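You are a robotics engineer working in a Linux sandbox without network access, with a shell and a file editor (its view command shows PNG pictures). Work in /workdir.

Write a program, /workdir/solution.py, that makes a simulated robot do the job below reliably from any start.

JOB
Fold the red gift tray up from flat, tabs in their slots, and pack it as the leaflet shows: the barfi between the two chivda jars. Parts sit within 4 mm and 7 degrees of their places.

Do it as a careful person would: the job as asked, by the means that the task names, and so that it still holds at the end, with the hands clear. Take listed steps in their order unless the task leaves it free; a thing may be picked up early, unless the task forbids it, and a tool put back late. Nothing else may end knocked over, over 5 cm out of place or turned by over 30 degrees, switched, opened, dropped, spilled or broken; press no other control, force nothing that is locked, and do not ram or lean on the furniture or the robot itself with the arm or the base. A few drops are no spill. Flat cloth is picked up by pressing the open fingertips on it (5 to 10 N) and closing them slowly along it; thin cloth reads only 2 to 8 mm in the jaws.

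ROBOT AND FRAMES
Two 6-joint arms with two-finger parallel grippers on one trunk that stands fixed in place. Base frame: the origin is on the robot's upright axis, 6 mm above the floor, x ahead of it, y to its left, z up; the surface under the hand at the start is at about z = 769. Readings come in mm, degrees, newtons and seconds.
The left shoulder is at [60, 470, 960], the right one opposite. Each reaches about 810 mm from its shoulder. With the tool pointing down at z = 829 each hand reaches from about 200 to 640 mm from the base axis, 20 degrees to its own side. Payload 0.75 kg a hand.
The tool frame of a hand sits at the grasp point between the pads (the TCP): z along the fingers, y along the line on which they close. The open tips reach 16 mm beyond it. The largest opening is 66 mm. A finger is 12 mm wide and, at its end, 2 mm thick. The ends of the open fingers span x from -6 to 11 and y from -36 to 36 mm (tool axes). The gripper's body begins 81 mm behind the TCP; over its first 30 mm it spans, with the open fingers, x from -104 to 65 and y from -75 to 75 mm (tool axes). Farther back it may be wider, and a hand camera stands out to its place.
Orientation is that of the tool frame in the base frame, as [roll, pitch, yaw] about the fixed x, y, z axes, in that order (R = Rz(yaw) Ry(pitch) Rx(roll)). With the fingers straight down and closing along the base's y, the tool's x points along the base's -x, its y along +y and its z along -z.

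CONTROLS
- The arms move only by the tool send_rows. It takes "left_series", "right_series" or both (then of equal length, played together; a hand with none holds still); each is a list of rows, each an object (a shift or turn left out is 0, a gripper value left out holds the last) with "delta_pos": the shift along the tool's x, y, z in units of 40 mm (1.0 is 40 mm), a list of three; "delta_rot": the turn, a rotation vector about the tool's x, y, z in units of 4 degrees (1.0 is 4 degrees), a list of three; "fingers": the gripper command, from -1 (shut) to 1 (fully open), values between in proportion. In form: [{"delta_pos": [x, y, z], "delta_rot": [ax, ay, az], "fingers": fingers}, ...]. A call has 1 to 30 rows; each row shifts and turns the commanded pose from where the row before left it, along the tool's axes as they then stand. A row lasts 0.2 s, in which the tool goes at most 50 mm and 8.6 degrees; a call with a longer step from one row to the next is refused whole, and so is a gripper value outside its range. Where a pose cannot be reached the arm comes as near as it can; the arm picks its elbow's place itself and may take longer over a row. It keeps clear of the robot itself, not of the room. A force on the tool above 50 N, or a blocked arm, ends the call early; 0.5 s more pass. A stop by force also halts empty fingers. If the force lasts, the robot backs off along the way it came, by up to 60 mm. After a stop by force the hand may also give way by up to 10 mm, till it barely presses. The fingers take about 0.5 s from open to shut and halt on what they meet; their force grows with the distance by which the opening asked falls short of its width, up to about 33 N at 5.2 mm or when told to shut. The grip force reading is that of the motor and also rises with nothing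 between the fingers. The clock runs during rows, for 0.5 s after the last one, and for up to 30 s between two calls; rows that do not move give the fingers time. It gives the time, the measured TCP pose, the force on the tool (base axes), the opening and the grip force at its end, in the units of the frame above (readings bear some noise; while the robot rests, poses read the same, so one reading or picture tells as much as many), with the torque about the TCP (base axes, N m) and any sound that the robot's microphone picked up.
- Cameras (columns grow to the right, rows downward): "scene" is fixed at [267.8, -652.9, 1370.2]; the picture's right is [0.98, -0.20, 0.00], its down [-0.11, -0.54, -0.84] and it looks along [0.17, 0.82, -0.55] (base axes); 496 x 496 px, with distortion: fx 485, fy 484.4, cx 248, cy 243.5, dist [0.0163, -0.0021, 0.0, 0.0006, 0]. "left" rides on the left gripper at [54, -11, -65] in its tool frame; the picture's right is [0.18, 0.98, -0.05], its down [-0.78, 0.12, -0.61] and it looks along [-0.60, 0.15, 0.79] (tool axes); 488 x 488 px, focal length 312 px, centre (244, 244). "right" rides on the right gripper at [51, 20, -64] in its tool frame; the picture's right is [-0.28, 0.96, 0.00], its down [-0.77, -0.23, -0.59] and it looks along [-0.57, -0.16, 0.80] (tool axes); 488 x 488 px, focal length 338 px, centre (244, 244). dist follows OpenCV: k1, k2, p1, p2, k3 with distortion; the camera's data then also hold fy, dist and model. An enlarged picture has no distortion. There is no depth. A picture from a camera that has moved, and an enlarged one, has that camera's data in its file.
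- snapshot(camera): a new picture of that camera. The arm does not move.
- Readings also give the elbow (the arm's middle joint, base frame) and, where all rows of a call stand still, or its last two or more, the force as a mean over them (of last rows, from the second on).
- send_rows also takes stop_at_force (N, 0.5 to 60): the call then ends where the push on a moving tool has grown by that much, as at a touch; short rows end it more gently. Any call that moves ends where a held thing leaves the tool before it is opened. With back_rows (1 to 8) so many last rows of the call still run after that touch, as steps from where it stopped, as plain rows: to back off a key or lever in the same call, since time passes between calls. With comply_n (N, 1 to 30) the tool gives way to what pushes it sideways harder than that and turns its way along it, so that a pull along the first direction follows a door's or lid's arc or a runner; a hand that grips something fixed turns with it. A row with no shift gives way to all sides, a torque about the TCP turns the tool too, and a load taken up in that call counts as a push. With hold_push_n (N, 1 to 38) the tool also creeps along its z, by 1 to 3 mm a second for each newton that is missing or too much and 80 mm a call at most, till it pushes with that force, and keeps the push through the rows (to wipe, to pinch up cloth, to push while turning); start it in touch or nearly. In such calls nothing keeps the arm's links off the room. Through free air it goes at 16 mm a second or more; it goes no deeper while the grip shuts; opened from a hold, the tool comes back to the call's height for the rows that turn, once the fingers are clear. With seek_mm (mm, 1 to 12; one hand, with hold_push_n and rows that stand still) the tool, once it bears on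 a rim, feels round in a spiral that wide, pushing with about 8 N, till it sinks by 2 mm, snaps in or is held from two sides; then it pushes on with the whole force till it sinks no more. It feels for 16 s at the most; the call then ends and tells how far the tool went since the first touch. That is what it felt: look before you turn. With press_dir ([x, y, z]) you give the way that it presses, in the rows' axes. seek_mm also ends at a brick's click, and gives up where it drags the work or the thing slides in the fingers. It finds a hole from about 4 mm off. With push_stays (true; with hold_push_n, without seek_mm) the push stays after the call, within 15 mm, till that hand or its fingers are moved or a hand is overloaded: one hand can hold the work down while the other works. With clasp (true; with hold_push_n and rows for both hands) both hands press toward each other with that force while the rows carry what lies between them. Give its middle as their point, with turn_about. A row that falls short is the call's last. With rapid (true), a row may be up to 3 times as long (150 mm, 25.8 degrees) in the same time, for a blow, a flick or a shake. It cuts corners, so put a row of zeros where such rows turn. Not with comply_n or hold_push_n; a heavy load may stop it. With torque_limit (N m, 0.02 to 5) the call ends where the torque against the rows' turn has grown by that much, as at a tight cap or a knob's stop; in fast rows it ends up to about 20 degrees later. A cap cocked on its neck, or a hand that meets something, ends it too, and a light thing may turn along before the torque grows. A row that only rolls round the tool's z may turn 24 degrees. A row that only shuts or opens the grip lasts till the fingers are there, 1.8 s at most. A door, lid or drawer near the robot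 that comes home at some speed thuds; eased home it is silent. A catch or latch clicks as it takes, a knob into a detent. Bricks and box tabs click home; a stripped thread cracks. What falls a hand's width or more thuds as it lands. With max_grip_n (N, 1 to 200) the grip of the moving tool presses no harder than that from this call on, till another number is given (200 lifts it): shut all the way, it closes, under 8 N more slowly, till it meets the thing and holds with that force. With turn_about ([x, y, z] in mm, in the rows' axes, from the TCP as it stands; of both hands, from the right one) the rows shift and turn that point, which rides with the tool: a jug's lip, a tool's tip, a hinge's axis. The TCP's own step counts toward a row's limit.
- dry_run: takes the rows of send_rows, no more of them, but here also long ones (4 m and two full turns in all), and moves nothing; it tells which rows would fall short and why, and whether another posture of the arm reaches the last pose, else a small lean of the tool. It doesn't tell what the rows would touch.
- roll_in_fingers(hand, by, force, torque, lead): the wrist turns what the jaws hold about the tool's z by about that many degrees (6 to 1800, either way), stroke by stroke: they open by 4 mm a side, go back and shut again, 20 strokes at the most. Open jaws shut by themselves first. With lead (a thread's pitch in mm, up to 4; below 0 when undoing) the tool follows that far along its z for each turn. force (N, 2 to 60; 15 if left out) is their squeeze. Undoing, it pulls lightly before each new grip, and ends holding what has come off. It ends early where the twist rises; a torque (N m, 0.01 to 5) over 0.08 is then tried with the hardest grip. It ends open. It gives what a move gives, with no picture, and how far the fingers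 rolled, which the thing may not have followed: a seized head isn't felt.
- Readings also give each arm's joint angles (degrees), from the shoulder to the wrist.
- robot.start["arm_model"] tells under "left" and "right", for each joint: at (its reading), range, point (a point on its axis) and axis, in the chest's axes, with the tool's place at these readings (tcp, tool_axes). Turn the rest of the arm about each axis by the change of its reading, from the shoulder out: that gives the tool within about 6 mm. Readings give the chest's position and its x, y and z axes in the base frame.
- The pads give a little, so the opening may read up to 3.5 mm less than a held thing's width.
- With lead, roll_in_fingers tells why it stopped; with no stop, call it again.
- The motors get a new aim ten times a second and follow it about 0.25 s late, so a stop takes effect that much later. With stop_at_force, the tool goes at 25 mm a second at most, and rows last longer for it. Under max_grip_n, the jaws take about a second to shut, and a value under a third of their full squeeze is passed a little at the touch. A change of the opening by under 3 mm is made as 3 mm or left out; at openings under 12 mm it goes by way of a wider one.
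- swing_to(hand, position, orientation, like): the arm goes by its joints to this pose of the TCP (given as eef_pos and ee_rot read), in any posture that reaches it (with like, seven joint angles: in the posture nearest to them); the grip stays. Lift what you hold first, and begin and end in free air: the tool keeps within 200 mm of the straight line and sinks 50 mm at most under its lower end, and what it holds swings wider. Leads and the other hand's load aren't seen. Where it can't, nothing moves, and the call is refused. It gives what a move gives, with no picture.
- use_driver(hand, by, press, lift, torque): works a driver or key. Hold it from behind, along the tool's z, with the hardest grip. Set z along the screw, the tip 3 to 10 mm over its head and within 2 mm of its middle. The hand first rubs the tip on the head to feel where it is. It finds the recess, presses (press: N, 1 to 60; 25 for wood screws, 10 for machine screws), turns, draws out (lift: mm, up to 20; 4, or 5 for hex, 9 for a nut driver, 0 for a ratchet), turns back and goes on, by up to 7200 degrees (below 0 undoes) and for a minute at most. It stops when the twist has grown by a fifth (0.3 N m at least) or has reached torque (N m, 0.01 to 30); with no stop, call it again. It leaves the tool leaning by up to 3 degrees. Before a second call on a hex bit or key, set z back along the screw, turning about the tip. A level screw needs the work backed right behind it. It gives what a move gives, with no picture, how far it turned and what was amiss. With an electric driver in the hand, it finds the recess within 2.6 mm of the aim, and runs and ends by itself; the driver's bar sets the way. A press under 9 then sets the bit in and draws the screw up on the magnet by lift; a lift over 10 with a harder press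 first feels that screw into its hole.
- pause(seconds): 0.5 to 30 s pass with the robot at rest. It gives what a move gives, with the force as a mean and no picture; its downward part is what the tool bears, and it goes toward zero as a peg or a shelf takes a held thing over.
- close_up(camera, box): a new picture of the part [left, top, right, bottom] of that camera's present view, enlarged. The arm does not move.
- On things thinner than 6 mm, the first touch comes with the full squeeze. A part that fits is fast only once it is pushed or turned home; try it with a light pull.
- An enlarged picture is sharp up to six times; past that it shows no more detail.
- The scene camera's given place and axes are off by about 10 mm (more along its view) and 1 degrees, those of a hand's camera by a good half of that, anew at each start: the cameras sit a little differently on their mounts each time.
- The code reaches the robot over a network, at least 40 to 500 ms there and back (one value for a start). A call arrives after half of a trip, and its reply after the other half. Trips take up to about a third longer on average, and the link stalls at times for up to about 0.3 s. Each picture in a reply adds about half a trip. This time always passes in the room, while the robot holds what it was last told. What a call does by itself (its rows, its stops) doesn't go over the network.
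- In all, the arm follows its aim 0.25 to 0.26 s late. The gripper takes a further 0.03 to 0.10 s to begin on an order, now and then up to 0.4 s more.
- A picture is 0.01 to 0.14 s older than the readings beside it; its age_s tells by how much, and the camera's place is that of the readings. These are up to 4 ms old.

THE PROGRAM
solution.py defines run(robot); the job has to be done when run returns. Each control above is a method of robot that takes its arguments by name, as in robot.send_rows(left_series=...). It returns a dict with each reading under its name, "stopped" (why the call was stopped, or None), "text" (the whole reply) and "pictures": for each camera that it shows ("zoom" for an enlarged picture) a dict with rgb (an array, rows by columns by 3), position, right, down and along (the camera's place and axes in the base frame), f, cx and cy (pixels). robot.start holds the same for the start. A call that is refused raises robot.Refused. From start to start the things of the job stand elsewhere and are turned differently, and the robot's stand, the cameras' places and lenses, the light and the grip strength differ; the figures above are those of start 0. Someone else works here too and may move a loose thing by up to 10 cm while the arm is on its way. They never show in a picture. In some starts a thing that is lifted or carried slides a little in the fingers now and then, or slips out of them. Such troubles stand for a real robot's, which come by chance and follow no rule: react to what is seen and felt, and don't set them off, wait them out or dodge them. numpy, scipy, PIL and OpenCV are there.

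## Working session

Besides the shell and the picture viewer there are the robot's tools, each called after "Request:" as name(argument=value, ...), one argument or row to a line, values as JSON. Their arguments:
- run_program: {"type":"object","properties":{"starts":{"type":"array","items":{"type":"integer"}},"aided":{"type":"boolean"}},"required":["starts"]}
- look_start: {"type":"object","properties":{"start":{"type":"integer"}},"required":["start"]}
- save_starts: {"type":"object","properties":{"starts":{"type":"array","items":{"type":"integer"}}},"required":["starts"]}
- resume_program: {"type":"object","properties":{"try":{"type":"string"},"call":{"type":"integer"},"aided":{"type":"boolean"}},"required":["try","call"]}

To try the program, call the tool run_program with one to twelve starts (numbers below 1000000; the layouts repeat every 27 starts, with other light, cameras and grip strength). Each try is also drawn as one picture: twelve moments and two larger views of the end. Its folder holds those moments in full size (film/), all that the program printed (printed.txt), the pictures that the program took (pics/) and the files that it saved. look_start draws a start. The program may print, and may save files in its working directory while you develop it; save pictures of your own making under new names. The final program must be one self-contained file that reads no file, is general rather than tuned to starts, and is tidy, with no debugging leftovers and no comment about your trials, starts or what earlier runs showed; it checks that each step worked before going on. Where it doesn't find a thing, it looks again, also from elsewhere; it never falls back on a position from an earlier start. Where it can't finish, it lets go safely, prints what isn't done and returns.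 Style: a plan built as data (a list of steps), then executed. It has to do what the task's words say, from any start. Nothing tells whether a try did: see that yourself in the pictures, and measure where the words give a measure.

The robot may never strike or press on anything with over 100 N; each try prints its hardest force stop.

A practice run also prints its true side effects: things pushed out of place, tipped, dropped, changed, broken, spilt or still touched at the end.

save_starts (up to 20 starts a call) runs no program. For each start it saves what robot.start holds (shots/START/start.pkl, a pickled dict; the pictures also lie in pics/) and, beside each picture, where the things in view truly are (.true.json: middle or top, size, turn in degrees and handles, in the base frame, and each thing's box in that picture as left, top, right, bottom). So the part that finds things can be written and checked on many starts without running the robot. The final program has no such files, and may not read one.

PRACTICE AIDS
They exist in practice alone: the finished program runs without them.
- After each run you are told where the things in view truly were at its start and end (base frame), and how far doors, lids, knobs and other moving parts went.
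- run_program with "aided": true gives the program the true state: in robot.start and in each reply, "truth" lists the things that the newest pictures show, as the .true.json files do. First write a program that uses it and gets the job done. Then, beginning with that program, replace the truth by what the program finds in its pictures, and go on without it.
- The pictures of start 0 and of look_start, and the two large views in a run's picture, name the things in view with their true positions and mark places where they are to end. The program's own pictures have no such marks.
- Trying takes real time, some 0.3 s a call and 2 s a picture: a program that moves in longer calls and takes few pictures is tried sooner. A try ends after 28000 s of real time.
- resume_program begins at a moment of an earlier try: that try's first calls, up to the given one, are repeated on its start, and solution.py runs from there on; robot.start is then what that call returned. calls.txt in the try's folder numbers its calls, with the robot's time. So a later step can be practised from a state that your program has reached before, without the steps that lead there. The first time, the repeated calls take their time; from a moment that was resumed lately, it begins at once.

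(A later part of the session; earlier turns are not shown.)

```bash
cd /workdir && wc -l src/*.py && cat src/a_geom.py src/b_arm.py
```

```text
  156 src/a_geom.py
  230 src/b_arm.py
  145 src/c_see.py
  200 src/d_tray.py
   99 src/dev.py
  199 src/e_cell.py
  122 src/f_fold.py
  216 src/g_end.py
  107 src/h_move.py
  143 src/i_item.py
  223 src/j_pack.py
  123 src/k_plan.py
    1 src/model.py
 1964 total
import contextlib
import math
from collections import namedtuple
from functools import partial

import cv2
import numpy as np
from scipy.ndimage import grey_erosion, map_coordinates
from scipy.optimize import least_squares
from scipy.spatial.transform import Rotation

X, Y, Z = np.eye(3)
SIDE = {"left": 1.0, "right": -1.0}


def unit(v):
    v = np.asarray(v, float)
    return v / np.linalg.norm(v)


def rotvec(v):
    return cv2.Rodrigues(np.asarray(v, float))[0]


def turn(axis, degrees):
    return rotvec(unit(axis) * math.radians(degrees))


def log_rot(R):
    return Rotation.from_matrix(R).as_rotvec()


def pose(R=None, p=(0, 0, 0)):
    T = np.eye(4)
    if R is not None:
        T[:3, :3] = R
    T[:3, 3] = p
    return T


def inv(T):
    return pose(T[:3, :3].T, -T[:3, :3].T @ T[:3, 3])


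def apply(T, points):
    return np.asarray(points, float) @ T[:3, :3].T + T[:3, 3]


def about(point, axis, degrees):
    R = turn(axis, degrees)
    return pose(R, np.asarray(point, float) - R @ point)


def facing(z, y):
    """Tool axes with the fingers along z, closing as nearly as can be along y."""
    z = unit(z)
    x = unit(np.cross(y, z))
    return np.column_stack([x, np.cross(z, x), z])


def gap(A, B):
    """Distance and angle between two poses."""
    return np.linalg.norm(A[:3, 3] - B[:3, 3]), math.degrees(np.linalg.norm(log_rot(A[:3, :3].T @ B[:3, :3])))


def blend(A, B, t):
    return pose(A[:3, :3] @ rotvec(t * log_rot(A[:3, :3].T @ B[:3, :3])), A[:3, 3] + t * (B[:3, 3] - A[:3, 3]))


def small(x):
    """The pose made of a shift in mm and a rotation vector in degrees."""
    return pose(rotvec(np.radians(x[3:6])), x[:3])


def level(x, y, z, yaw):
    return pose(turn(Z, yaw), (x, y, z))


def heading(v):
    return math.degrees(math.atan2(v[1], v[0]))


def ray(degrees):
    return np.array([math.cos(math.radians(degrees)), math.sin(math.radians(degrees))])


def span(start, end, step):
    """Even steps from start to end, without the start."""
    return np.linspace(start, end, int(abs(end - start) / step) + 2)[1:]


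def raised(T, by):
    return pose(None, by * Z) @ T


def at_tip(R, point, finger=0, width=0.0):
    """The tool pose that puts the tip of one finger (-1 or 1; 0 is midway) at a point."""
    return pose(R, np.asarray(point, float) - R @ (3, finger * width / 2, 16))


class Chain:
    """Kinematics of one arm, from the model that the robot gives."""

    def __init__(self, start, hand):
        m = start["arm_model"][hand]
        used = [i for i, a in enumerate(m["axis"]) if np.any(a)]
        chest = np.array(start["chest position"])
        self.used = used
        self.at = np.array(m["at"])[used]
        self.range = np.array(m["range"])[used]
        self.points = np.array(m["point"])[used] + chest
        self.axes = np.array(m["axis"])[used]
        self.home = pose(Rotation.from_matrix(np.array(m["tool_axes"]).T).as_matrix(), m["tcp"] + chest)
        self.shoulder = self.points[1]
        self.sign = np.sign(self.axes[0][2])
        upper = self.points[2] - self.shoulder
        self.upper = np.linalg.norm(upper)
        self.crook = math.acos(upper[2] / self.upper) * np.sign(np.cross(Z, upper) @ self.axes[1]) - math.radians(self.at[1])
        self.fore = np.linalg.norm(self.points[4] - self.points[2])
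        self.hand = np.linalg.norm(self.home[:3, 3] - self.points[4])

    def forward(self, q):
        """The tool's pose, and the joints' points and axes, at the joint angles q."""
        T, points, axes = np.eye(4), [], []
        for p, a, d in zip(self.points, self.axes, np.asarray(q) - self.at):
            points.append(apply(T, p))
            axes.append(T[:3, :3] @ a)
            T = T @ about(p, a, d)
        return T @ self.home, np.array(points), np.array(axes)

    def stretch(self, T):
        return np.linalg.norm(T[:3, 3] - self.hand * T[:3, 2] - self.shoulder) / (self.upper + self.fore)

    def solve(self, T, near=None):
        """Joint angles for a pose, elbow up, with the wrist flipped as near as can be to other angles; None if it is too far."""
        w = T[:3, 3] - self.hand * T[:3, 2] - self.shoulder
        d = np.linalg.norm(w)
        if not 120 < d < self.upper + self.fore - 1:
            return None
        waist = math.atan2(w[1], w[0])
        line = math.acos(w[2] / d)
        upper = line - math.acos((self.upper ** 2 + d * d - self.fore ** 2) / (2 * self.upper * d))
        fore = line + math.acos((self.fore ** 2 + d * d - self.upper ** 2) / (2 * self.fore * d))
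        R = (rotvec(Z * waist) @ rotvec(Y * fore)).T @ T[:3, :3]
        s = self.sign
        flip = 1.0 if R[:2, 2] @ ray(0 if near is None else s * near[3]) > 0 or (near is None and R[2, 2] < 0.85) else -1.0
        return np.degrees([s * waist, upper - self.crook, fore - upper + self.crook, s * math.atan2(flip * R[1, 2], flip * R[0, 2]),
                           flip * math.acos(np.clip(R[2, 2], -1, 1)), s * math.atan2(flip * R[2, 1], -flip * R[2, 0])])

    def loads(self, q):
        """The torques of the arm's own weight on its joints, and those of one newton at the tool."""
        T, points, axes = self.forward(q)
        weight = np.zeros(6)
        for p, kg, n in ((points[1:3].mean(0), 0.8, 2), (points[[2, 4]].mean(0), 0.95, 3), (apply(T, [-15, 0, -120]), 0.85, 6)):
            weight[:n] += kg * 9.81e-3 * (np.cross(p - points, -Z) * axes).sum(1)[:n]
        return weight, np.cross(axes, T[:3, 3] - points) / 1000


# ---------------------------------------------------------------- the arms

OPEN = 66.0
PLATE_EDGE, PLATE_TOP = 205.0, 835.0  # bounds of the plate on which the arms stand
# Balls that cover a gripper's body, in the tool's axes.
HAND = np.array([(0, -52, -100, 30), (0, 0, -100, 30), (0, 52, -100, 30), (0, 0, -135, 42), (0, 0, -175, 42), (0, 0, -215, 42),
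                 (-78, 0, -105, 35), (-45, 0, -130, 25)], float)
GIVE = np.array([0.7, 0.18, 0.2, 2.0, 0.8, 5.0])  # degrees that each joint yields to one N m
# A joint rests off its command by: its load, a constant, its friction, and friction that grows with the load.
LAG = np.array([[0, 0, 0.3, 0], [0.14, 0, 0.25, 0.065], [0.15, 0, 0.55, 0], [1.3, 0, 0.25, 0], [0, 0, 0.3, 0], [5, 0, 0.45, 0]])
LAG_DOUBT = np.array([[0.01, 0.1, 0.3, 0.01], [0.1, 0.1, 0.2, 0.04], [0.1, 0.1, 0.3, 0.04], [0.6, 0.1, 0.3, 0.2], [0.5, 0.1, 0.3, 0.2], [2, 0.1, 0.4, 0.5]])


class Trouble(Exception):
    """A step did not go as it should."""


class Link:
    """Calls the robot, and keeps its newest readings and the count of clicks heard."""

    def __init__(self, robot):
        self.robot, self.last, self.clicks = robot, robot.start, 0

    def call(self, control, **arguments):
        try:
            reply = getattr(self.robot, control)(**arguments)
        except self.robot.Refused as why:
            raise Trouble(f"{control} was refused: {why}") from None
        if "left_eef_pos" in reply:
            self.last = reply
        self.clicks += str(reply.get("heard")).count("click")
        return reply


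class Arm:
    """Moves a hand through true poses: it makes up for the joints' offsets, sag and friction.

    A waypoint is a pose, or a tuple of pose, opening and, if wanted, the force to press with."""

    def __init__(self, link, hand):
        self.link, self.hand, self.chain = link, hand, Chain(link.last, hand)
        self.given_mount = inv(self.read()) @ camera_pose(link.last["pictures"][hand])
        self.errors = np.zeros(15)  # of the six joints, the camera's place and turn, and the place of the arm's foot
        self.lag, self.rests = LAG.copy(), []
        self.sent = self.aim = self.read()
        self.way, self.push, self.bias = np.zeros(6), np.zeros(3), np.zeros(3)
        self.width, self.parked = self.opening(), None

    def reading(self, name):
        return self.link.last[f"{self.hand}_{name}"]

    def read(self):
        return pose(Rotation.from_euler("xyz", self.reading("ee_rot"), degrees=True).as_matrix(), self.reading("eef_pos"))

    def joints(self):
        return np.array(self.reading("joint angles"))[self.chain.used]

    def opening(self):
        return self.reading("grip_width")

    def true(self, read, q, errors):
        return pose(None, errors[12:15]) @ self.chain.forward(q + errors[:6])[0] @ inv(self.chain.forward(q)[0]) @ read

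    def now(self):
        return self.true(self.read(), self.joints(), self.errors)

    def mount(self):
        return self.given_mount @ small(self.errors[6:12])

    def sight(self):
        """The direction, in the tool's axes, in which the camera looks out between the fingertips."""
        tips = apply(inv(self.mount()), (3, 0, 16))
        return self.mount()[:3, :3] @ unit((tips[0] / tips[2], -0.17, 1))

    def tip(self, finger=0):
        return apply(self.now(), (3, finger * self.opening() / 2, 16))

    def solve(self, T, near=None):
        """The true joint angles for a true pose, or None."""
        q = self.chain.solve(pose(None, -self.errors[12:]) @ T, near)
        return q if q is not None and np.all(q > self.chain.range[:, 0]) and np.all(q < self.chain.range[:, 1]) else None

    def stretch(self, T):
        return self.chain.stretch(pose(None, -self.errors[12:]) @ T)

    def reaches(self, *path, stretch=0.98):
        """Whether the arm can go through these poses with room in every joint, and without its wrist coming straight."""
        room, last = 6 + (0.98 - stretch) * 100, None
        for T in path:
            hand = np.vstack([apply(T, HAND[:, :3]) - HAND[:, 3:], apply(T, [(0, 0, -10), (25, 0, -60)]) - 45])[:, ::2]
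            free = np.all(np.any(hand > (PLATE_EDGE + 3 * room - 18, PLATE_TOP + 10), axis=1))
            q = self.solve(T, last) if free and 1.2 - stretch < self.stretch(T) < stretch else None
            if q is None or np.any(q < self.chain.range[:, 0] + room) or np.any(q > self.chain.range[:, 1] - room):
                return False
            if last is not None:
                bends = np.linalg.norm(np.linspace(last[4] * ray(last[3]), q[4] * ray(q[3]), 6), axis=1)
                if bends.min() < room + 3 or abs(q[5] - last[5]) > 150 or q[4] * last[4] < 0:
                    return False
            last = q
        return True

    def swing_to_first(self, poses):
        """Swing to the first of these poses to which there is a way, and tell whether there was one."""
        for T in poses:
            if self.reaches(T, stretch=0.96):
                with contextlib.suppress(Trouble):
                    self.swing(T)
                    return True
        return False

    def balls(self, T, width):
        """Centres and radii of balls that cover the hand and the arm with the tool at T."""
        fingers = [(1, s * (width / 2 + 0.22 * d), 16 - d, 7 + 0.2 * d) for s in (-1, 1) for d in (4, 12, 21, 31, 43, 57, 73)]
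        hand = np.vstack([fingers, HAND, (*self.mount()[:3, 3], 15)])
        centres, radii, q = apply(T, hand[:, :3]), hand[:, 3], self.solve(T)
        if q is None:
            return centres, radii
        p = self.chain.forward(q)[1] + self.errors[12:]
        return np.vstack([centres, np.linspace(p[1], p[2], 7), np.linspace(p[2], p[4], 7)]), np.r_[radii, np.full(14, 50)]

    def lowest(self, T):
        centres, radii = self.balls(T, OPEN)
        return (centres[:, 2] - radii)[centres[:, 0] > PLATE_EDGE].min(initial=T[2, 3])

    def leaning(self, point, lean, roll=0.0, aside=0.0):
        """Tool axes with the fingers down, tipped away from the shoulder by lean and to its left by aside."""
        return turn(Z, heading(point - self.chain.shoulder)) @ turn(X, aside) @ turn(Y, -lean) @ facing(-Z, Y) @ turn(Z, roll)

    def _terms(self, weight):
        return np.column_stack([weight, np.ones(6), -self.way, -self.way * np.abs(weight)])

    def _command(self, q, push):
        weight, lever = self.chain.loads(q)
        return q - self.errors[:6] - (self.lag * self._terms(weight)).sum(1) + GIVE * (lever @ push)

    def _solve(self, T, near=None):
        q = self.solve(pose(None, self.bias) @ T, near)
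        if q is None:
            raise Trouble(f"the {self.hand} hand does not reach there")
        return q

    def _learn(self, command, moved):
        """Refit the lag of the joints with where they have now come to rest in free air."""
        self.rests.append((self._terms(self.chain.loads(command)[0]) * moved[:, None], self.joints() - command))
        for j in range(6):
            A, b = np.array([r[0][j] for r in self.rests]), np.array([r[1][j] for r in self.rests])
            self.lag[j] = LAG[j] + np.linalg.solve(A.T @ A + np.diag((0.1 / LAG_DOUBT[j]) ** 2), A.T @ np.clip(b - A @ LAG[j], -2, 2))

    def swing(self, T):
        """Go to a pose by the joints, through free air."""
        self.bias, self.push = np.zeros(3), np.zeros(3)
        q = self._solve(T)
        change = q - self.joints() - self.errors[:6]
        self.way = np.sign(change)
        command = self._command(q, self.push)
        S = self.chain.forward(command)[0]
        reply = self.link.call("swing_to", hand=self.hand, position=S[:3, 3].tolist(), like=np.insert(command, 2, 0).tolist(),
                               orientation=Rotation.from_matrix(S[:3, :3]).as_euler("xyz", degrees=True).tolist())
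        self.sent, self.aim = S, T
        self._check(reply)
        self._learn(command, np.abs(change) > 2)

    def go(self, *path, step=20.0, swivel=6.0, wait=0, grip=None):
        """Go straight through waypoints, by at most step mm and swivel degrees a row; grip limits the squeeze."""
        rows, sent, aim, width, push = [], self.sent, self.aim, self.width, self.push
        last = self.solve(pose(None, self.bias) @ aim, self.joints())
        for point in path:
            T, w, F = (*point, np.zeros(3))[:3] if isinstance(point, tuple) else (point, width, np.zeros(3))
            shares = span(0, 1, 1 / max(1e-3, *np.divide(gap(aim, T), (step, swivel))))
            harder = (F - push) * shares[0] * (np.linalg.norm(F) > np.linalg.norm(push) + 5)
            for t in shares:
                q = self._solve(blend(aim, T, t), self.joints() if last is None else last)
                if last is not None:
                    self.way = np.clip(self.way + (q - last + GIVE * (self.chain.loads(q)[1] @ harder)) / 0.15, -1, 1)
                last, first, S = q, sent, self.chain.forward(self._command(q, push + t * (F - push)))[0]
                for part in span(0, 1, 1 / max(1e-3, *np.divide(gap(first, S), (48, 8.3)))):
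                    D = inv(sent) @ blend(first, S, part)
                    sent = blend(first, S, part)
                    rows.append({"delta_pos": (D[:3, 3] / 40).tolist(), "delta_rot": (np.degrees(log_rot(D[:3, :3])) / 4).tolist(),
                                 "fingers": float(np.clip(2 * (width + t * (w - width)) / OPEN - 1, -1, 1))})
                sent = S
            aim, width, push = T, w, np.asarray(F, float)
        self.sent, self.aim, self.width, self.push = sent, aim, width, push
        rows += [{}] * wait
        for i in range(0, len(rows), 30):
            self._check(self.link.call("send_rows", **{self.hand + "_series": rows[i:i + 30]}, **({"max_grip_n": grip} if grip else {})))

    def _check(self, reply):
        """After a stop or a shortfall the robot holds the pose that it has got to."""
        why = reply.get("stopped") or next((key for key in reply if "out of reach" in key), None)
        if why:
            self.sent, self.aim, self.width = self.read(), self.now(), self.opening()
            self.bias, self.push = np.zeros(3), np.zeros(3)
            raise Trouble(f"the {self.hand} hand was stopped: {why}")

    def trim(self):
        """Allow from here on for the error that the hand now has, in free air."""
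        self.bias = self.bias + np.clip(self.aim[:3, 3] - self.now()[:3, 3], -6, 6) * (0.8, 0.8, 0.4)

    def lower(self, T):
        """Go down to T in short stages, and tell whether nothing was in the way."""
        first = self.aim
        for t in span(0, 1, 16 / (gap(first, T)[0] + 1)):
            self.go(blend(first, T, t), step=8)
            if gap(self.now(), self.aim)[0] > 8 and self.now()[2, 3] > self.aim[2, 3] + 3:
                return False
        return True

    def settle(self, T):
        """Come to rest exactly at T. Friction eats small corrections, so each try is a new run-up from above and aside."""
        run_up = pose(None, 15 * Z + 6 * unit(np.cross(Z, T[:3, 3] - self.chain.shoulder))) @ T
        for allowed in np.linspace(0.8, 2, 7):
            self.go(run_up, run_up, run_up, T, step=6)
            error = np.clip((T - self.now())[:3, 3] * (1, 1, 0), -4, 4)
            if np.linalg.norm(error) < allowed:
                break
            self.bias = self.bias + 0.65 * error

    def grip(self, width, force=None, wait=2):
        self.go((self.aim, width, self.push), wait=wait, grip=force)

    def drawn_in(self, T):
        """The pose T, or the nearest one toward the shoulder if it is too far."""
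        inward = unit((self.chain.shoulder - T[:3, 3]) * (1, 1, 0))
        return next((S for d in range(0, 300, 5) for S in [pose(None, d * inward) @ T] if self.stretch(S) < 0.98), T)

    def rise(self, by):
        self.go(*[self.drawn_in(raised(self.aim, part * by)) for part in (0.3, 0.6, 1)])
```

```bash
cd /workdir && cat src/g_end.py
```

```text
CLOSED = {**dict.fromkeys(ENDS[1] + [EARS[1, 1], EARS[1, -1]], 90), **dict.fromkeys(WALLS.values(), 89)}
RAISED = dict(zip(ENDS[1], (45, 3, 22)))
SPRUNG = dict(zip(ENDS[1] + [EARS[1, 1], EARS[1, -1]], (50, 35, 75, 82, 82)))


def holding_pose(arm, tray, stretch=0.98):
    """Where the right hand presses the far end down while the left one folds; None if it does not reach."""
    x, z, leans = (-102, HEIGHT, (50, 55, 45, 60)) if tray.angles[ENDS[-1][0]] > 60 else (-122, CARD, (35, 40, 45, 50, 30))
    for lean in leans:
        T = tray.place @ at_tip(turn(Y, -lean) @ facing(-Z, Y), (x, 0, z + 5.5 * ray(lean)[1]))
        if arm.reaches(backed_off(T), raised(T, 10), T, stretch=stretch):
            return T
    return None


def backed_off(T):
    return raised(T @ pose(None, -50 * Z), 60)


def hold_down(cell):
    arm, T = cell.right, holding_pose(cell.right, cell.tray)
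    if T is None:
        raise Trouble("the tray is out of the right hand's reach")
    arm.swing(backed_off(T))
    arm.go((raised(T, 14), 50))
    glance(cell, cell.hand_view(cell.left))
    arm.trim()
    arm.go((T, 50), (T, 50, -6 * Z), step=6)
    along, touched = cell.tray.place[:3, 0], arm.tip()
    # On top of a closed end it also pushes along the tray, until that begins to slide; else the tray would tip up.
    for push in range(6, 24, 4) if touched[2] > cell.table + HEIGHT / 2 else [0]:
        arm.go((T, 50, push * along - 30 * Z), wait=1)
        if (arm.tip() - touched) @ along > 1:
            break
    cell.held_down = True


def let_up(cell):
    arm, T = cell.right, cell.right.aim
    cell.held_down = False
    arm.go(raised(T, 14), backed_off(T))
    cell.park(arm)


def ear_pose(tray, side, flip, angle, wall=90):
    """The pose in which the fingers hold an ear from above, with it and its wall folded so far."""
    along = turn(X, wall) @ turn(-Y, angle) @ X
    grasp = (EAR_CREASE, HALF_WIDTH, CARD / 2) + turn(X, wall) @ (0, 27, 0) + 50 * along
    return tray.place @ at_tip(facing(-Z, flip * turn(Z, -side * angle) @ Y), grasp * (1, side, 1))


def ear_flip(cell, tray, side, stretch=0.98):
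    def poses(flip):
        held = [ear_pose(tray, side, flip, angle) for angle in (-15, 70, 147, 80)]
        return [raised(held[0], 90), *held, raised(held[-1], 70)]

    return easier_flip(cell.left, poses, stretch)


def fold_ear(cell, side):
    """Take an ear between the fingers and turn it about its crease, well past square, since it springs back."""
    arm, before, flip = cell.left, cell.tray, ear_flip(cell, cell.tray, side)
    if flip is None:
        raise Trouble("the ear is out of reach")
    rest = float(np.clip(before.angles[EARS[1, side]], -15, 90))
    first = ear_pose(before, side, flip, rest, before.angles[WALLS[side]])
    arm.swing(raised(first, 90))
    arm.go((raised(first, 42), OPEN), grip=200)
    arm.trim()
    arm.go(first, (ear_pose(before, side, flip, rest), 0), step=10, wait=3)
    arm.go(*[ear_pose(before, side, flip, a) for a in (*span(rest, 147, 6), 147, 147, *span(147, 92, 7))], swivel=7.5)
    arm.grip(40)
    arm.go(raised(arm.aim, 70))
    cell.tray = before.bent({EARS[1, side]: 80, WALLS[side]: 81})
    survey(cell, before)


def on_flap(outer, top, inner, along):
    """A place on the inner wall, with the three creases of the end folded so far."""
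    return (END_CREASES[0], CARD / 2) + WALL * ray(outer) + 7 * ray(outer + top) + along * ray(outer + top + inner)


def behind(at, tip, width, lean=-47.0, **force):
    """The waypoint with the outer finger's tip at a place."""
    return at(tip - width * ray(lean), lean, width, **force)


def end_plane(cell):
    way = roll_way(cell, cell.tray)
    if way is None:
        raise Trouble("the end flap is out of reach")
    return Plane(cell.tray, 0, 0, 0, way[0]), way


def raise_flap(cell):
    """Take the end flap by its edge and stand it up against the ears. It springs back about half way."""
    def held(angles, along=43, width=0):
        return at(on_flap(*angles, along) - width / 2 * ray(sum(angles) - 90), sum(angles) - 90, width)

    arm, before, (at, _) = cell.left, cell.tray, end_plane(cell)
    outer, top, inner = np.maximum(before.angles[ENDS[1]], 0)
    taken, upright, rest = (outer, top, max(inner, 43 - outer - top)), (92, 5, 12), (50, 3, 20)
    lean = sum(taken) - 90
    outside, under = (np.maximum(on_flap(outer, top, inner - 24, along), CARD) for along in (77, 50))
    arm.swing(behind(at, outside + (0, 80), 46, lean)[0])
    arm.go(behind(at, outside + (0, 11), 46, lean), step=12, grip=200)
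    arm.trim()
    arm.go(behind(at, outside, 46, lean), behind(at, under, 46, lean, press=2), held(taken, width=10), held(taken), step=4, wait=3)
    brief(cell, 'taken')  # DEV
    arm.go(*[held(angles) for angles in (*np.linspace(taken, upright, 16), upright, upright)])
    brief(cell, 'upright')  # DEV
    arm.go(*[held(angles) for angles in np.linspace(upright, rest, 7)], held(rest, width=36), wait=2)
    arm.go(held(rest, 100, 36))
    cell.tray = before.bent(RAISED)
    survey(cell, before)


def curl(arm, at, outer):
    """Push the outer wall upright with one fingertip, while the other bends the inner wall over the ears."""
    tips = [(END_CREASES[0], CARD / 2) + 48 * ray(angle) + CARD / 2 * ray(angle - 90) for angle in (outer, *span(outer, 90, 6))]
    arm.swing(behind(at, (235, 110), 52)[0])
    arm.go(behind(at, (230, 54), 52), step=12, grip=200)
    arm.trim()
    arm.go(*[behind(at, tip, 52) for tip in (tips[0] + (25, 0), *tips)], behind(at, tips[-1], 52, press=6, toward=180), step=7, wait=1)
    brief(CELL[0], 'swept')  # DEV
    arm.go(behind(at, (110, 33), 62, -39, press=4, toward=180), behind(at, (110, 23), 58, -34, press=5, toward=235), step=5, swivel=3)


def on_wedge(at, width, squeeze=0.0):
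    """The waypoint in which jaws this wide sit evenly on the wedge that the two walls of an end make."""
    lean = -math.degrees(math.asin((width - 9) / 94))
    return behind(at, (110.3, 20), width, lean, press=np.interp(width, (15, 40), (4, 12)), squeeze=squeeze)


def forked(tray, way, inner, outer, lean=16.0, push=6.0, press=0.0):
    """The waypoint with the two fingertips at these points of the tray, and the hand leaning inward."""
    flip, side = way
    inner, outer = np.multiply((inner, outer), (1, side, 1))
    across, down = unit(outer - inner), turn(Y, -lean) @ -Z
    width, R = np.linalg.norm(outer - inner), facing(down - (down @ across) * across, flip * across)
    return tray.place @ at_tip(R, inner, -flip, width), width, tray.place[:3, :3] @ (push, 0, -press)


def climb_stroke(tray, way):
    """The waypoints in which one fingertip keeps the inner wall tucked in, while the other climbs round onto the rim."""
    return [forked(tray, way, *row) for row in (((100, 0, 23), (148, 0, 23), 0), ((97, 2, 30), (141, 38, 41), 7), ((95, 4, 37), (122, 48, 70), 13),
                                                ((94, 4, 39), (114, 49, 82), 16, 9), ((94, 4, 39), (99, 48, 80), 16, 9))]


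def roll_way(cell, tray, stretch=0.98):
    """The way round in which the left hand can close the end, and the side to which it then turns; None if there is none."""
    def poses(flip):
        rolling = (225, 115, -47, 46), (225, 36, -47, 46), (210, 30, -47, 0), (160, 100, -15, 0), (95, 112, 19, 0), (200, 150, -47, 52), (62, 70, -38, 62)
        return [Plane(tray, 0, 0, 0, flip).pose(tip, lean, width) for *tip, lean, width in rolling] + [w[0] for w in climb_stroke(tray, (flip, side))[::2]]

    for side in (-1, 1):
        flip = easier_flip(cell.left, poses, stretch)
        if flip:
            return flip, side
    return None


def double_over(arm, at):
    """Squeeze the two walls of a curled end together, each time drawing the ears a little further down between them."""
    for _ in range(16):
        arm.go(on_wedge(at, min(arm.opening() + 4, OPEN - 4)), wait=2)
        arm.go(on_wedge(at, arm.opening(), OPEN), step=2, wait=8)
        if arm.opening() < 13:
            break
    if not 5 < arm.opening() < 22:
        raise Trouble("the end did not double over")


def seat(cell, way):
    """Push the inner wall in with one fingertip and press the rim with the other until the tabs click, and then once more."""
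    def tips():
        return [apply(inv(cell.tray.place), arm.tip(finger)) for finger in (-way[0], way[0])]

    def astride(push, press=0):
        return forked(cell.tray, way, (wall, 4, 37 if press else 39), (wall + ahead, 47, 67 if press else 74), push=push, press=press)

    arm, clicks, wall, ahead = cell.left, cell.link.clicks, 95.0, 3.0
    for push in (15, 19, 19, 22, 15):
        latched = cell.link.clicks > clicks
        push = 6 if latched else push
        arm.go(astride(push), swivel=2, wait=2)
        wall, ahead = tips()[0][0], ahead + 6 - (tips()[1] - tips()[0])[0]
        arm.go(astride(push), astride(push, 8), swivel=2, wait=1)
        for press in range(22, 53, 5):
            arm.go(astride(push, press), wait=1)
            if tips()[1][2] < HEIGHT - 8:
                raise Trouble("the finger has missed the rim")
            if np.linalg.norm(arm.reading("force")) > 38:
                break
        brief(cell, 'seat %d %d' % (push, press))  # DEV
        if latched:
            break
    arm.go(astride(0), forked(cell.tray, way, (wall - 12, 4, 44), (wall - 8, 47, 80), push=0))
    arm.rise(70)


def roll_end(cell):
    arm, before, (at, way) = cell.left, cell.tray, end_plane(cell)
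    curl(arm, at, min(before.angles[ENDS[1][0]], 55))
    brief(cell, 'curled')  # DEV
    cell.tray = before.bent(SPRUNG)
    double_over(arm, at)
    brief(cell, 'doubled')  # DEV
    cell.right.go((cell.right.aim, 50, before.place[:3, :3] @ (-4, 0, -30)))
    arm.go(*climb_stroke(before, way), step=6, swivel=5)
    brief(cell, 'climbed')  # DEV
    seat(cell, way)
    let_up(cell)
    survey(cell, before.bent(CLOSED), before)
```

```bash
cd /workdir && cat src/c_see.py src/d_tray.py
```

```text
# ---------------------------------------------------------------- pictures

def camera_pose(picture):
    axes = np.column_stack([picture["right"], picture["down"], picture["along"]])
    return pose(Rotation.from_matrix(axes).as_matrix(), picture["position"])


def sample(picture, pixels):
    return map_coordinates(picture, [pixels[..., 1], pixels[..., 0]], order=1)


def tint(rgb, colour):
    """How strongly each pixel has this colour, and which pixels have it."""
    r, g, b = cv2.split(cv2.GaussianBlur(rgb.astype(np.float32), (0, 0), 0.8))
    if colour == "red":
        strength = (r - g) / (r + g + 20)
        return strength, (strength > 0.2) & (b < 0.8 * r) & (g - b < 0.6 * (r - g))
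    if colour == "purple":
        strength = (b - g) / (b + g + 20)
        return strength, (b > r) & ((strength > 0.16) & (r > 0.9 * g) | (b > g + 17) & (r > g + 12))
    strength = (np.minimum(r, g) - b) / (g + b + 20)
    return strength, (strength > 0.2) & (r > 0.95 * g) & (g > 0.62 * r)


class View:
    """A picture without distortion, its camera's true pose, and the pixels that the robot may hide."""

    def __init__(self, picture, camera, balls):
        self.rgb, self.camera = picture["rgb"], camera
        self.f, self.centre = picture["f"], np.array([picture["cx"], picture["cy"]], float)
        self.free = np.ones(self.rgb.shape[:2], np.uint8)
        if picture.get("dist") is not None:
            K = np.array([[self.f, 0, self.centre[0]], [0, picture["fy"], self.centre[1]], [0, 0, 1]])
            square = np.array([K[0], [0, self.f, self.centre[1]], K[2]])
            self.rgb, self.free = (cv2.undistort(a, K, np.array(picture["dist"], float), None, square) for a in (self.rgb, self.free))
        self.free &= (self.on_plane(np.indices(self.free.shape).reshape(2, -1).T[:, ::-1], PLATE_TOP)[:, 0] > PLATE_EDGE).reshape(self.free.shape)
        rim = np.array([ray(a) for a in range(0, 360, 30)])
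        for c, r in zip(apply(inv(camera), balls[0]), balls[1] + 5):
            if c[2] > r:
                disc = c + r * rim @ facing(c, Y)[:, :2].T
                cv2.fillConvexPoly(self.free, np.int32(np.clip(disc[:, :2] / disc[:, 2:] * self.f + self.centre, -5000, 5000)), 0)

    def project(self, points):
        c = apply(inv(self.camera), points)
        return c[..., :2] / np.maximum(c[..., 2:], 20) * self.f + self.centre

    def scale(self, point):
        """Pixels to a millimetre at a point."""
        return self.f / np.linalg.norm(point - self.camera[:3, 3])

    def on_plane(self, pixels, z):
        d = np.column_stack([(pixels - self.centre) / self.f, np.ones(len(pixels))]) @ self.camera[:3, :3].T
        return self.camera[:3, 3] + d * ((z - self.camera[2, 3]) / np.minimum(d[:, 2:], -0.05))

    def patches(self, colour):
        """The patches of one colour, holes filled, the largest first."""
        self.strength, mask = tint(self.rgb, colour)
        mask = cv2.morphologyEx(np.uint8(mask), cv2.MORPH_OPEN, np.ones((2, 2)))
        mask = cv2.morphologyEx(mask, cv2.MORPH_CLOSE, np.ones((7, 7)))
        outlines = sorted(cv2.findContours(mask, cv2.RETR_EXTERNAL, cv2.CHAIN_APPROX_NONE)[0], key=cv2.contourArea, reverse=True)
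        return [cv2.drawContours(np.zeros_like(mask), [c], 0, 1, -1) for c in outlines[:12] if cv2.contourArea(c) > 40]

    def take(self, mask):
        """Take this mask as the thing to be fitted, and find its border to a part of a pixel."""
        self.coarse = cv2.resize(mask * 255, None, fx=0.5, fy=0.5, interpolation=cv2.INTER_AREA) > 127
        self.counts = self.free[::2, ::2][:self.coarse.shape[0], :self.coarse.shape[1]] > 0
        usable = cv2.erode(self.free, np.ones((9, 9)), borderValue=0)
        p = np.vstack([np.zeros((0, 2), int)] + [c[::3, 0] for c in cv2.findContours(mask, cv2.RETR_EXTERNAL, cv2.CHAIN_APPROX_NONE)[0]])
        p = p[usable[p[:, 1], p[:, 0]] > 0]
        inward = np.dstack(np.gradient(cv2.GaussianBlur(np.float32(mask), (0, 0), 2))[::-1])[p[:, 1], p[:, 0]]
        inward /= np.linalg.norm(inward, axis=1, keepdims=True) + 1e-9
        s = np.arange(-3.5, 3.1, 0.5)
        line = p[:, None] + s[:, None] * inward[:, None]
        rise = np.maximum(np.diff(sample(self.strength, line), axis=1), 0) ** 2 + 1e-12
        self.border = p + inward * (rise @ (s[1:] - 0.25) / rise.sum(1))[:, None]

    def outlines(self, solids):
        corners = np.split(self.project(np.vstack(solids)), np.cumsum([len(s) for s in solids])[:-1])
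        return [c[cv2.convexHull(np.float32(c), returnPoints=False)[:, 0]] for c in corners]

    def drawn(self, solids):
        mask = np.zeros(self.coarse.shape, np.uint8)
        for outline in self.outlines(solids):
            cv2.fillConvexPoly(mask, np.int32(outline * 8 - 4), 1, shift=4)
        return mask > 0

    def mismatch(self, solids):
        """The area in which these convex solids and the mask differ, as a share of the mask."""
        return np.count_nonzero((self.drawn(solids) != self.coarse) & self.counts) / (np.count_nonzero(self.coarse & self.counts) + 10)

    def misses(self, solids):
        """By how many pixels each point of the border lies outside these convex solids."""
        result = np.full(len(self.border), 1e3)
        for corners in self.outlines(solids):
            normals = (np.roll(corners, -1, 0) - corners)[:, ::-1] * (1, -1)
            normals /= np.linalg.norm(normals, axis=1, keepdims=True) + 1e-12
            result = np.minimum(result, (normals @ self.border.T - (corners * normals).sum(1)[:, None]).max(0))
        return result


def descend(cost, x, steps, rounds=4):
    """Lower a cost one number at a time, in ever smaller steps."""
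    x, best = np.array(x, float), cost(x)
    for scale in 0.5 ** np.arange(rounds):
        for _ in range(12):
            before = best
            for i in np.nonzero(steps)[0]:
                for sign in (1, -1):
                    trial = x.copy()
                    trial[i] += sign * scale * steps[i]
                    value = cost(trial)
                    if value < best:
                        x, best = trial, value
                        break
            if best == before:
                break
    return x, best


def fit(views, shape, doubt, starts=None):
    """The numbers x for which the solids shape(x) match the views, each expected within its doubt of 0.

    Also gives the share of the border that is explained, and the fit's Jacobian."""
    doubt = np.asarray(doubt, float)
    loose = doubt > 0

    def rough(x):
        solids = shape(x)
        return np.mean([v.mismatch(solids) for v in views]) + 0.001 * np.sum(np.log1p((x[loose] / doubt[loose]) ** 2))

    def misses(y):
        x[loose] = y
        solids = shape(x)
        return np.concatenate([v.misses(solids) for v in views])

    def residuals(y, scale):
        e = misses(y) / scale
        return np.r_[e / np.sqrt(1 + e * e / 4), 3 * y / doubt[loose]]

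    x = min((descend(rough, s, doubt) for s in starts or [np.zeros(len(doubt))]), key=lambda found: found[1])[0]
    for scale in (2.5, 0.7):
        result = least_squares(residuals, x[loose], args=(scale,), x_scale=doubt[loose], max_nfev=25, ftol=1e-4)
    return x, np.mean(np.r_[np.abs(misses(result.x)) < 2, np.zeros(3)]), result.jac


# ---------------------------------------------------------------- the tray

# In the tray's own axes x runs along it, toward the end that is being folded, and z is 0 on the table.
CARD = 3.0
HALF_WIDTH, WALL, HEIGHT = 69.0, 63.0, 66.0
EAR_CREASE = 104.9
END_CREASES = (108.3, 171.3, 178.2)
FLAP_END = 239.1


def plate(half):
    """The corners of both faces of a piece of card."""
    return np.array([[(x, y, z) for x, y in half] for z in (0, CARD)], float)


def mirrored(half):
    return plate(half + [(x, -y) for x, y in half])


FLOOR = mirrored([(-108.3, 69), (108.3, 69)])
LONG_WALL = plate([(-104.9, 69), (104.9, 69), (104.9, 131.9), (-104.9, 131.9)])
EAR = plate([(104.9, 129.9), (144.9, 127.2), (169.7, 113.9), (169.7, 76.2), (165.7, 72.2), (104.9, 72.2)])
END = [mirrored([(108.3, 68.7), (113, 70.4), (171.8, 70.4)]), mirrored([(171.3, 66.5), (178.2, 66.3)]),
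       mirrored([(178.2, 66.3), (FLAP_END, 63.4)])]
# Places in Tray.angles, by side (the sign of y) and end (the sign of x).
WALLS = {1: 0, -1: 1}
EARS = {(1, 1): 2, (1, -1): 3, (-1, 1): 4, (-1, -1): 5}
ENDS = {1: [6, 7, 8], -1: [9, 10, 11]}


class Tray:
    """Where the tray lies, and how far each of its creases is folded."""

    def __init__(self, place, angles=None):
        self.place, self.angles = place, np.zeros(12) if angles is None else np.array(angles, float)

    def at(self, x, y, z=0.0):
        return apply(self.place, (x, y, z))

    def bent(self, changes):
        return Tray(self.place, [changes.get(i, angle) for i, angle in enumerate(self.angles)])

    def closed(self, end):
        return bool(np.all(self.angles[ENDS[end]] == 90))

    def play(self):
        """How freely each crease may have moved: a closed end holds its ears, and nearly holds the long walls."""
        play = np.array([1] * 6 + [0.6, 0.15, 0.6] * 2)
        for end in filter(self.closed, ENDS):
            play[ENDS[end] + [EARS[end, 1], EARS[end, -1]]] = 0
            play[list(WALLS.values())] *= 0.17
        return play

    def reversed(self):
        """The same tray, with its axes turned toward the other end."""
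        return Tray(self.place @ level(0, 0, 0, 180), self.angles[[1, 0, 5, 4, 3, 2, 9, 10, 11, 6, 7, 8]])

    def parts(self):
        """Each piece of card, with the pose that takes it from the flat blank to where it is."""
        yield self.place, FLOOR
        for side, i in WALLS.items():
            wall = about((0, HALF_WIDTH, CARD / 2), X, self.angles[i])
            yield self.place @ np.diag([1, side, 1, 1]) @ wall, LONG_WALL
            for end in ENDS:
                yield self.place @ np.diag([end, side, 1, 1]) @ wall @ about((EAR_CREASE, 0, CARD / 2), -Y, self.angles[EARS[end, side]]), EAR
        for end, creases in ENDS.items():
            T = self.place @ np.diag([end, 1, 1, 1])
            for x, i, faces in zip(END_CREASES, creases, END):
                T = T @ about((x, 0, CARD / 2), -Y, self.angles[i])
                yield T, faces

    def solids(self, eye):
        """What looks red from the eye: the near face of each piece, and of the outer end walls their edges too."""
        return [apply(T, np.vstack(faces) if faces is END[0] else faces[int((eye - T[:3, 3]) @ T[:3, 2] > 0)]) for T, faces in self.parts()]

    def holds(self, points):
        return np.all(np.abs(apply(inv(self.place), points)[..., :2]) < (100, HALF_WIDTH), axis=-1)

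    def distance(self, points):
        """How far points are from the walls of the finished tray."""
        p = apply(inv(self.place), points)
        return np.max([(np.abs(p[..., :2]) - (110, 72)).max(-1), ((99.8, 67.5) - np.abs(p[..., :2])).min(-1), p[..., 2] - HEIGHT], axis=0)

    def corners(self):
        return np.vstack([apply(T, np.vstack(faces)) for T, faces in self.parts()])


def take_red(view, tray):
    """Take the red patches of a view that can belong to the tray, and not the leaflet's drawings."""
    patches = view.patches("red")
    if not patches:
        raise Trouble("the tray is not in view")
    expected = np.zeros_like(patches[0])
    for outline in view.outlines(tray.solids(view.camera[:3, 3])):
        cv2.fillConvexPoly(expected, np.int32(outline), 1)
    view.take(sum(p for p in patches if p.sum() > 0.4 * patches[0].sum() or (p & expected).sum() > 0.8 * p.sum()))


def sight_blank(view, place, shift, tilt):
    """The flat blank's pose as this view has it, in all six numbers, and the weights of their errors."""
    take_red(view, Tray(place))
    middle = view.on_plane(2 * np.argwhere(view.coarse).mean(0)[None, ::-1], place[2, 3])[0]
    pivot = inv(place) @ pose(place[:3, :3], middle)

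    def moved(x):
        return place @ pivot @ small(x) @ inv(pivot)

    x, explained, jacobian = fit([view], lambda x: Tray(moved(x)).solids(view.camera[:3, 3]), [shift] * 3 + [tilt] * 3)
    spread = 4 * np.linalg.inv(jacobian.T @ jacobian) + np.diag([0.3, 0.3, 0.4, 0.08, 0.08, 0.08]) ** 2
    return moved(x), pivot, np.linalg.cholesky(np.linalg.inv(spread)).T, explained


def sight_tray(view, guess, shift=8.0, bend=12.0):
    """The tray as this view has it, found from a guess; the share of its border that is explained; and of its area that is not."""
    take_red(view, guess)

    def moved(x):
        return Tray(guess.place @ small(x), guess.angles + x[6:])

    def shape(x):
        return moved(x).solids(view.camera[:3, 3])

    x, explained, _ = fit([view], shape, np.r_[shift, shift, 1, 0.3, 0.3, shift / 2, bend * guess.play()])
    seen = moved(x)
    return Tray(level(*seen.place[:2, 3], guess.place[2, 3], heading(seen.place[:3, 0])), seen.angles), explained, view.mismatch(shape(x))


def centred(view, tray):
    """The finished tray, set exactly by where the red ends on its four rims in a view from above."""
    redness, steps, shift = np.float32(view.rgb) @ (1, -1, 0), np.arange(-5, 5.1, 0.25), np.zeros(3)
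    for outward, at, half in ((X, 109.8, 55), (-X, 109.8, 55), (Y, 67.8, 90), (-Y, 67.8, 90)):
        rim = np.linspace(-half, half, 80)[:, None, None] * np.cross(Z, outward) + (at + steps[:, None]) * outward + (HEIGHT - 1) * Z
        fall = np.maximum(-np.diff(sample(redness, view.project(apply(tray.place, rim))).mean(0)), 1e-3) ** 4
        shift += outward * (fall @ (steps[1:] + steps[:-1])) / fall.sum() / 4
    return Tray(tray.place @ pose(None, shift), tray.angles)


def guess_blank(view):
    """A first pose of the blank, from the size and the long axis of the largest red patch."""
    patches = view.patches("red")
    if not patches:
        raise Trouble("no red tray is in view")
    pixels = cv2.findContours(patches[0], cv2.RETR_EXTERNAL, cv2.CHAIN_APPROX_NONE)[0][0][:, 0]
    eye, z = view.camera[2, 3], view.camera[2, 3] - 700
    area = sum(cv2.contourArea(cv2.convexHull(np.float32(s[:, :2]))) for s in Tray(np.eye(4)).solids(Z))
    z = eye - (eye - z) * math.sqrt(area / cv2.contourArea(np.float32(view.on_plane(pixels, z)[:, :2])))
    m = cv2.moments(np.float32(view.on_plane(pixels, z)[:, :2]))
    return level(m["m10"] / m["m00"], m["m01"] / m["m00"], z, heading((m["mu20"] - m["mu02"], 2 * m["mu11"])) / 2 % 180)


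class TableMap:
    """The bare table round the blank: as far out from it as the views agree on no edge."""

    CELL = 2.0
    HALF = np.array([680.0, 440.0])

    def __init__(self):
        x, y = np.meshgrid(*(np.arange(-h, h, self.CELL) for h in self.HALF))
        self.grid = np.dstack([x, y, 0 * x])
        self.edges, self.looks = np.zeros(x.shape, np.uint8), np.zeros(x.shape, np.uint8)

    def add(self, view, blank):
        """Count the edges in a view in which the flat blank has this pose."""
        points = apply(blank, self.grid)
        pixels = np.float32(view.project(points))
        flat = np.log(cv2.remap(cv2.GaussianBlur(np.float32(view.rgb), (0, 0), 0.7), pixels, None, cv2.INTER_LINEAR) + 20)
        step = np.hypot(*np.gradient(cv2.GaussianBlur(flat, (0, 0), 0.8), axis=(0, 1))).max(2)
        steep = np.linalg.norm(points - view.camera[:3, 3], axis=2) < 2.4 * (view.camera[2, 3] - blank[2, 3])
        known = cv2.erode(cv2.remap(view.free, pixels, None, cv2.INTER_NEAREST), np.ones((11, 11))) & steep
        self.edges += cv2.dilate(np.uint8(step > 0.03), np.ones((3, 3))) & known
        self.looks += known

    def finish(self, blank):
        self.blank = blank
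        covered = np.zeros(self.looks.shape, np.uint8)
        for solid in Tray(np.eye(4)).solids(Z):
            cv2.fillConvexPoly(covered, cv2.convexHull(np.int32((solid[:, :2] + self.HALF) / self.CELL)), 1)
        bare = np.uint8(self.edges < 0.45 * self.looks) | cv2.dilate(covered, np.ones((15, 15)))
        middle, flags = tuple(self.HALF / self.CELL), cv2.INTER_NEAREST | cv2.WARP_FILL_OUTLIERS
        rays = np.minimum.accumulate(cv2.warpPolar(bare, (700, 1440), middle, 350, flags), axis=1)
        rays = cv2.morphologyEx(rays, cv2.MORPH_OPEN, np.ones((25, 1)))
        bare = cv2.warpPolar(rays, bare.shape[::-1], middle, 350, flags | cv2.WARP_INVERSE_MAP)
        self.bare = self._distances(bare)
        # Card may also pass over the table's front edge, as far as the robot's own plate.
        toward_robot = -blank[0, :2] * 90 / self.CELL
        beyond = cv2.warpAffine(bare, np.column_stack([np.eye(2), toward_robot]), bare.shape[::-1], flags=cv2.INTER_NEAREST)
        ahead = np.all(apply(blank, self.grid)[..., :2] > (PLATE_EDGE, Tray(blank).corners()[:, 1].min()), axis=2)
        self.airy = self._distances(bare | beyond & ahead)
        self.grid = None

    def _distances(self, mask):
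        return np.float16(self.CELL * (cv2.distanceTransform(mask, cv2.DIST_L2, 5) - cv2.distanceTransform(1 - mask, cv2.DIST_L2, 5)))

    def room(self, points, overhang=False):
        """How far each of these points is from the end of the bare table."""
        p = (apply(inv(self.blank), points)[..., :2] + self.HALF) / self.CELL
        p = np.int32(np.clip(p, 0, np.array(self.bare.shape[::-1]) - 1))
        return np.float32((self.airy if overhang else self.bare)[p[..., 1], p[..., 0]])
```

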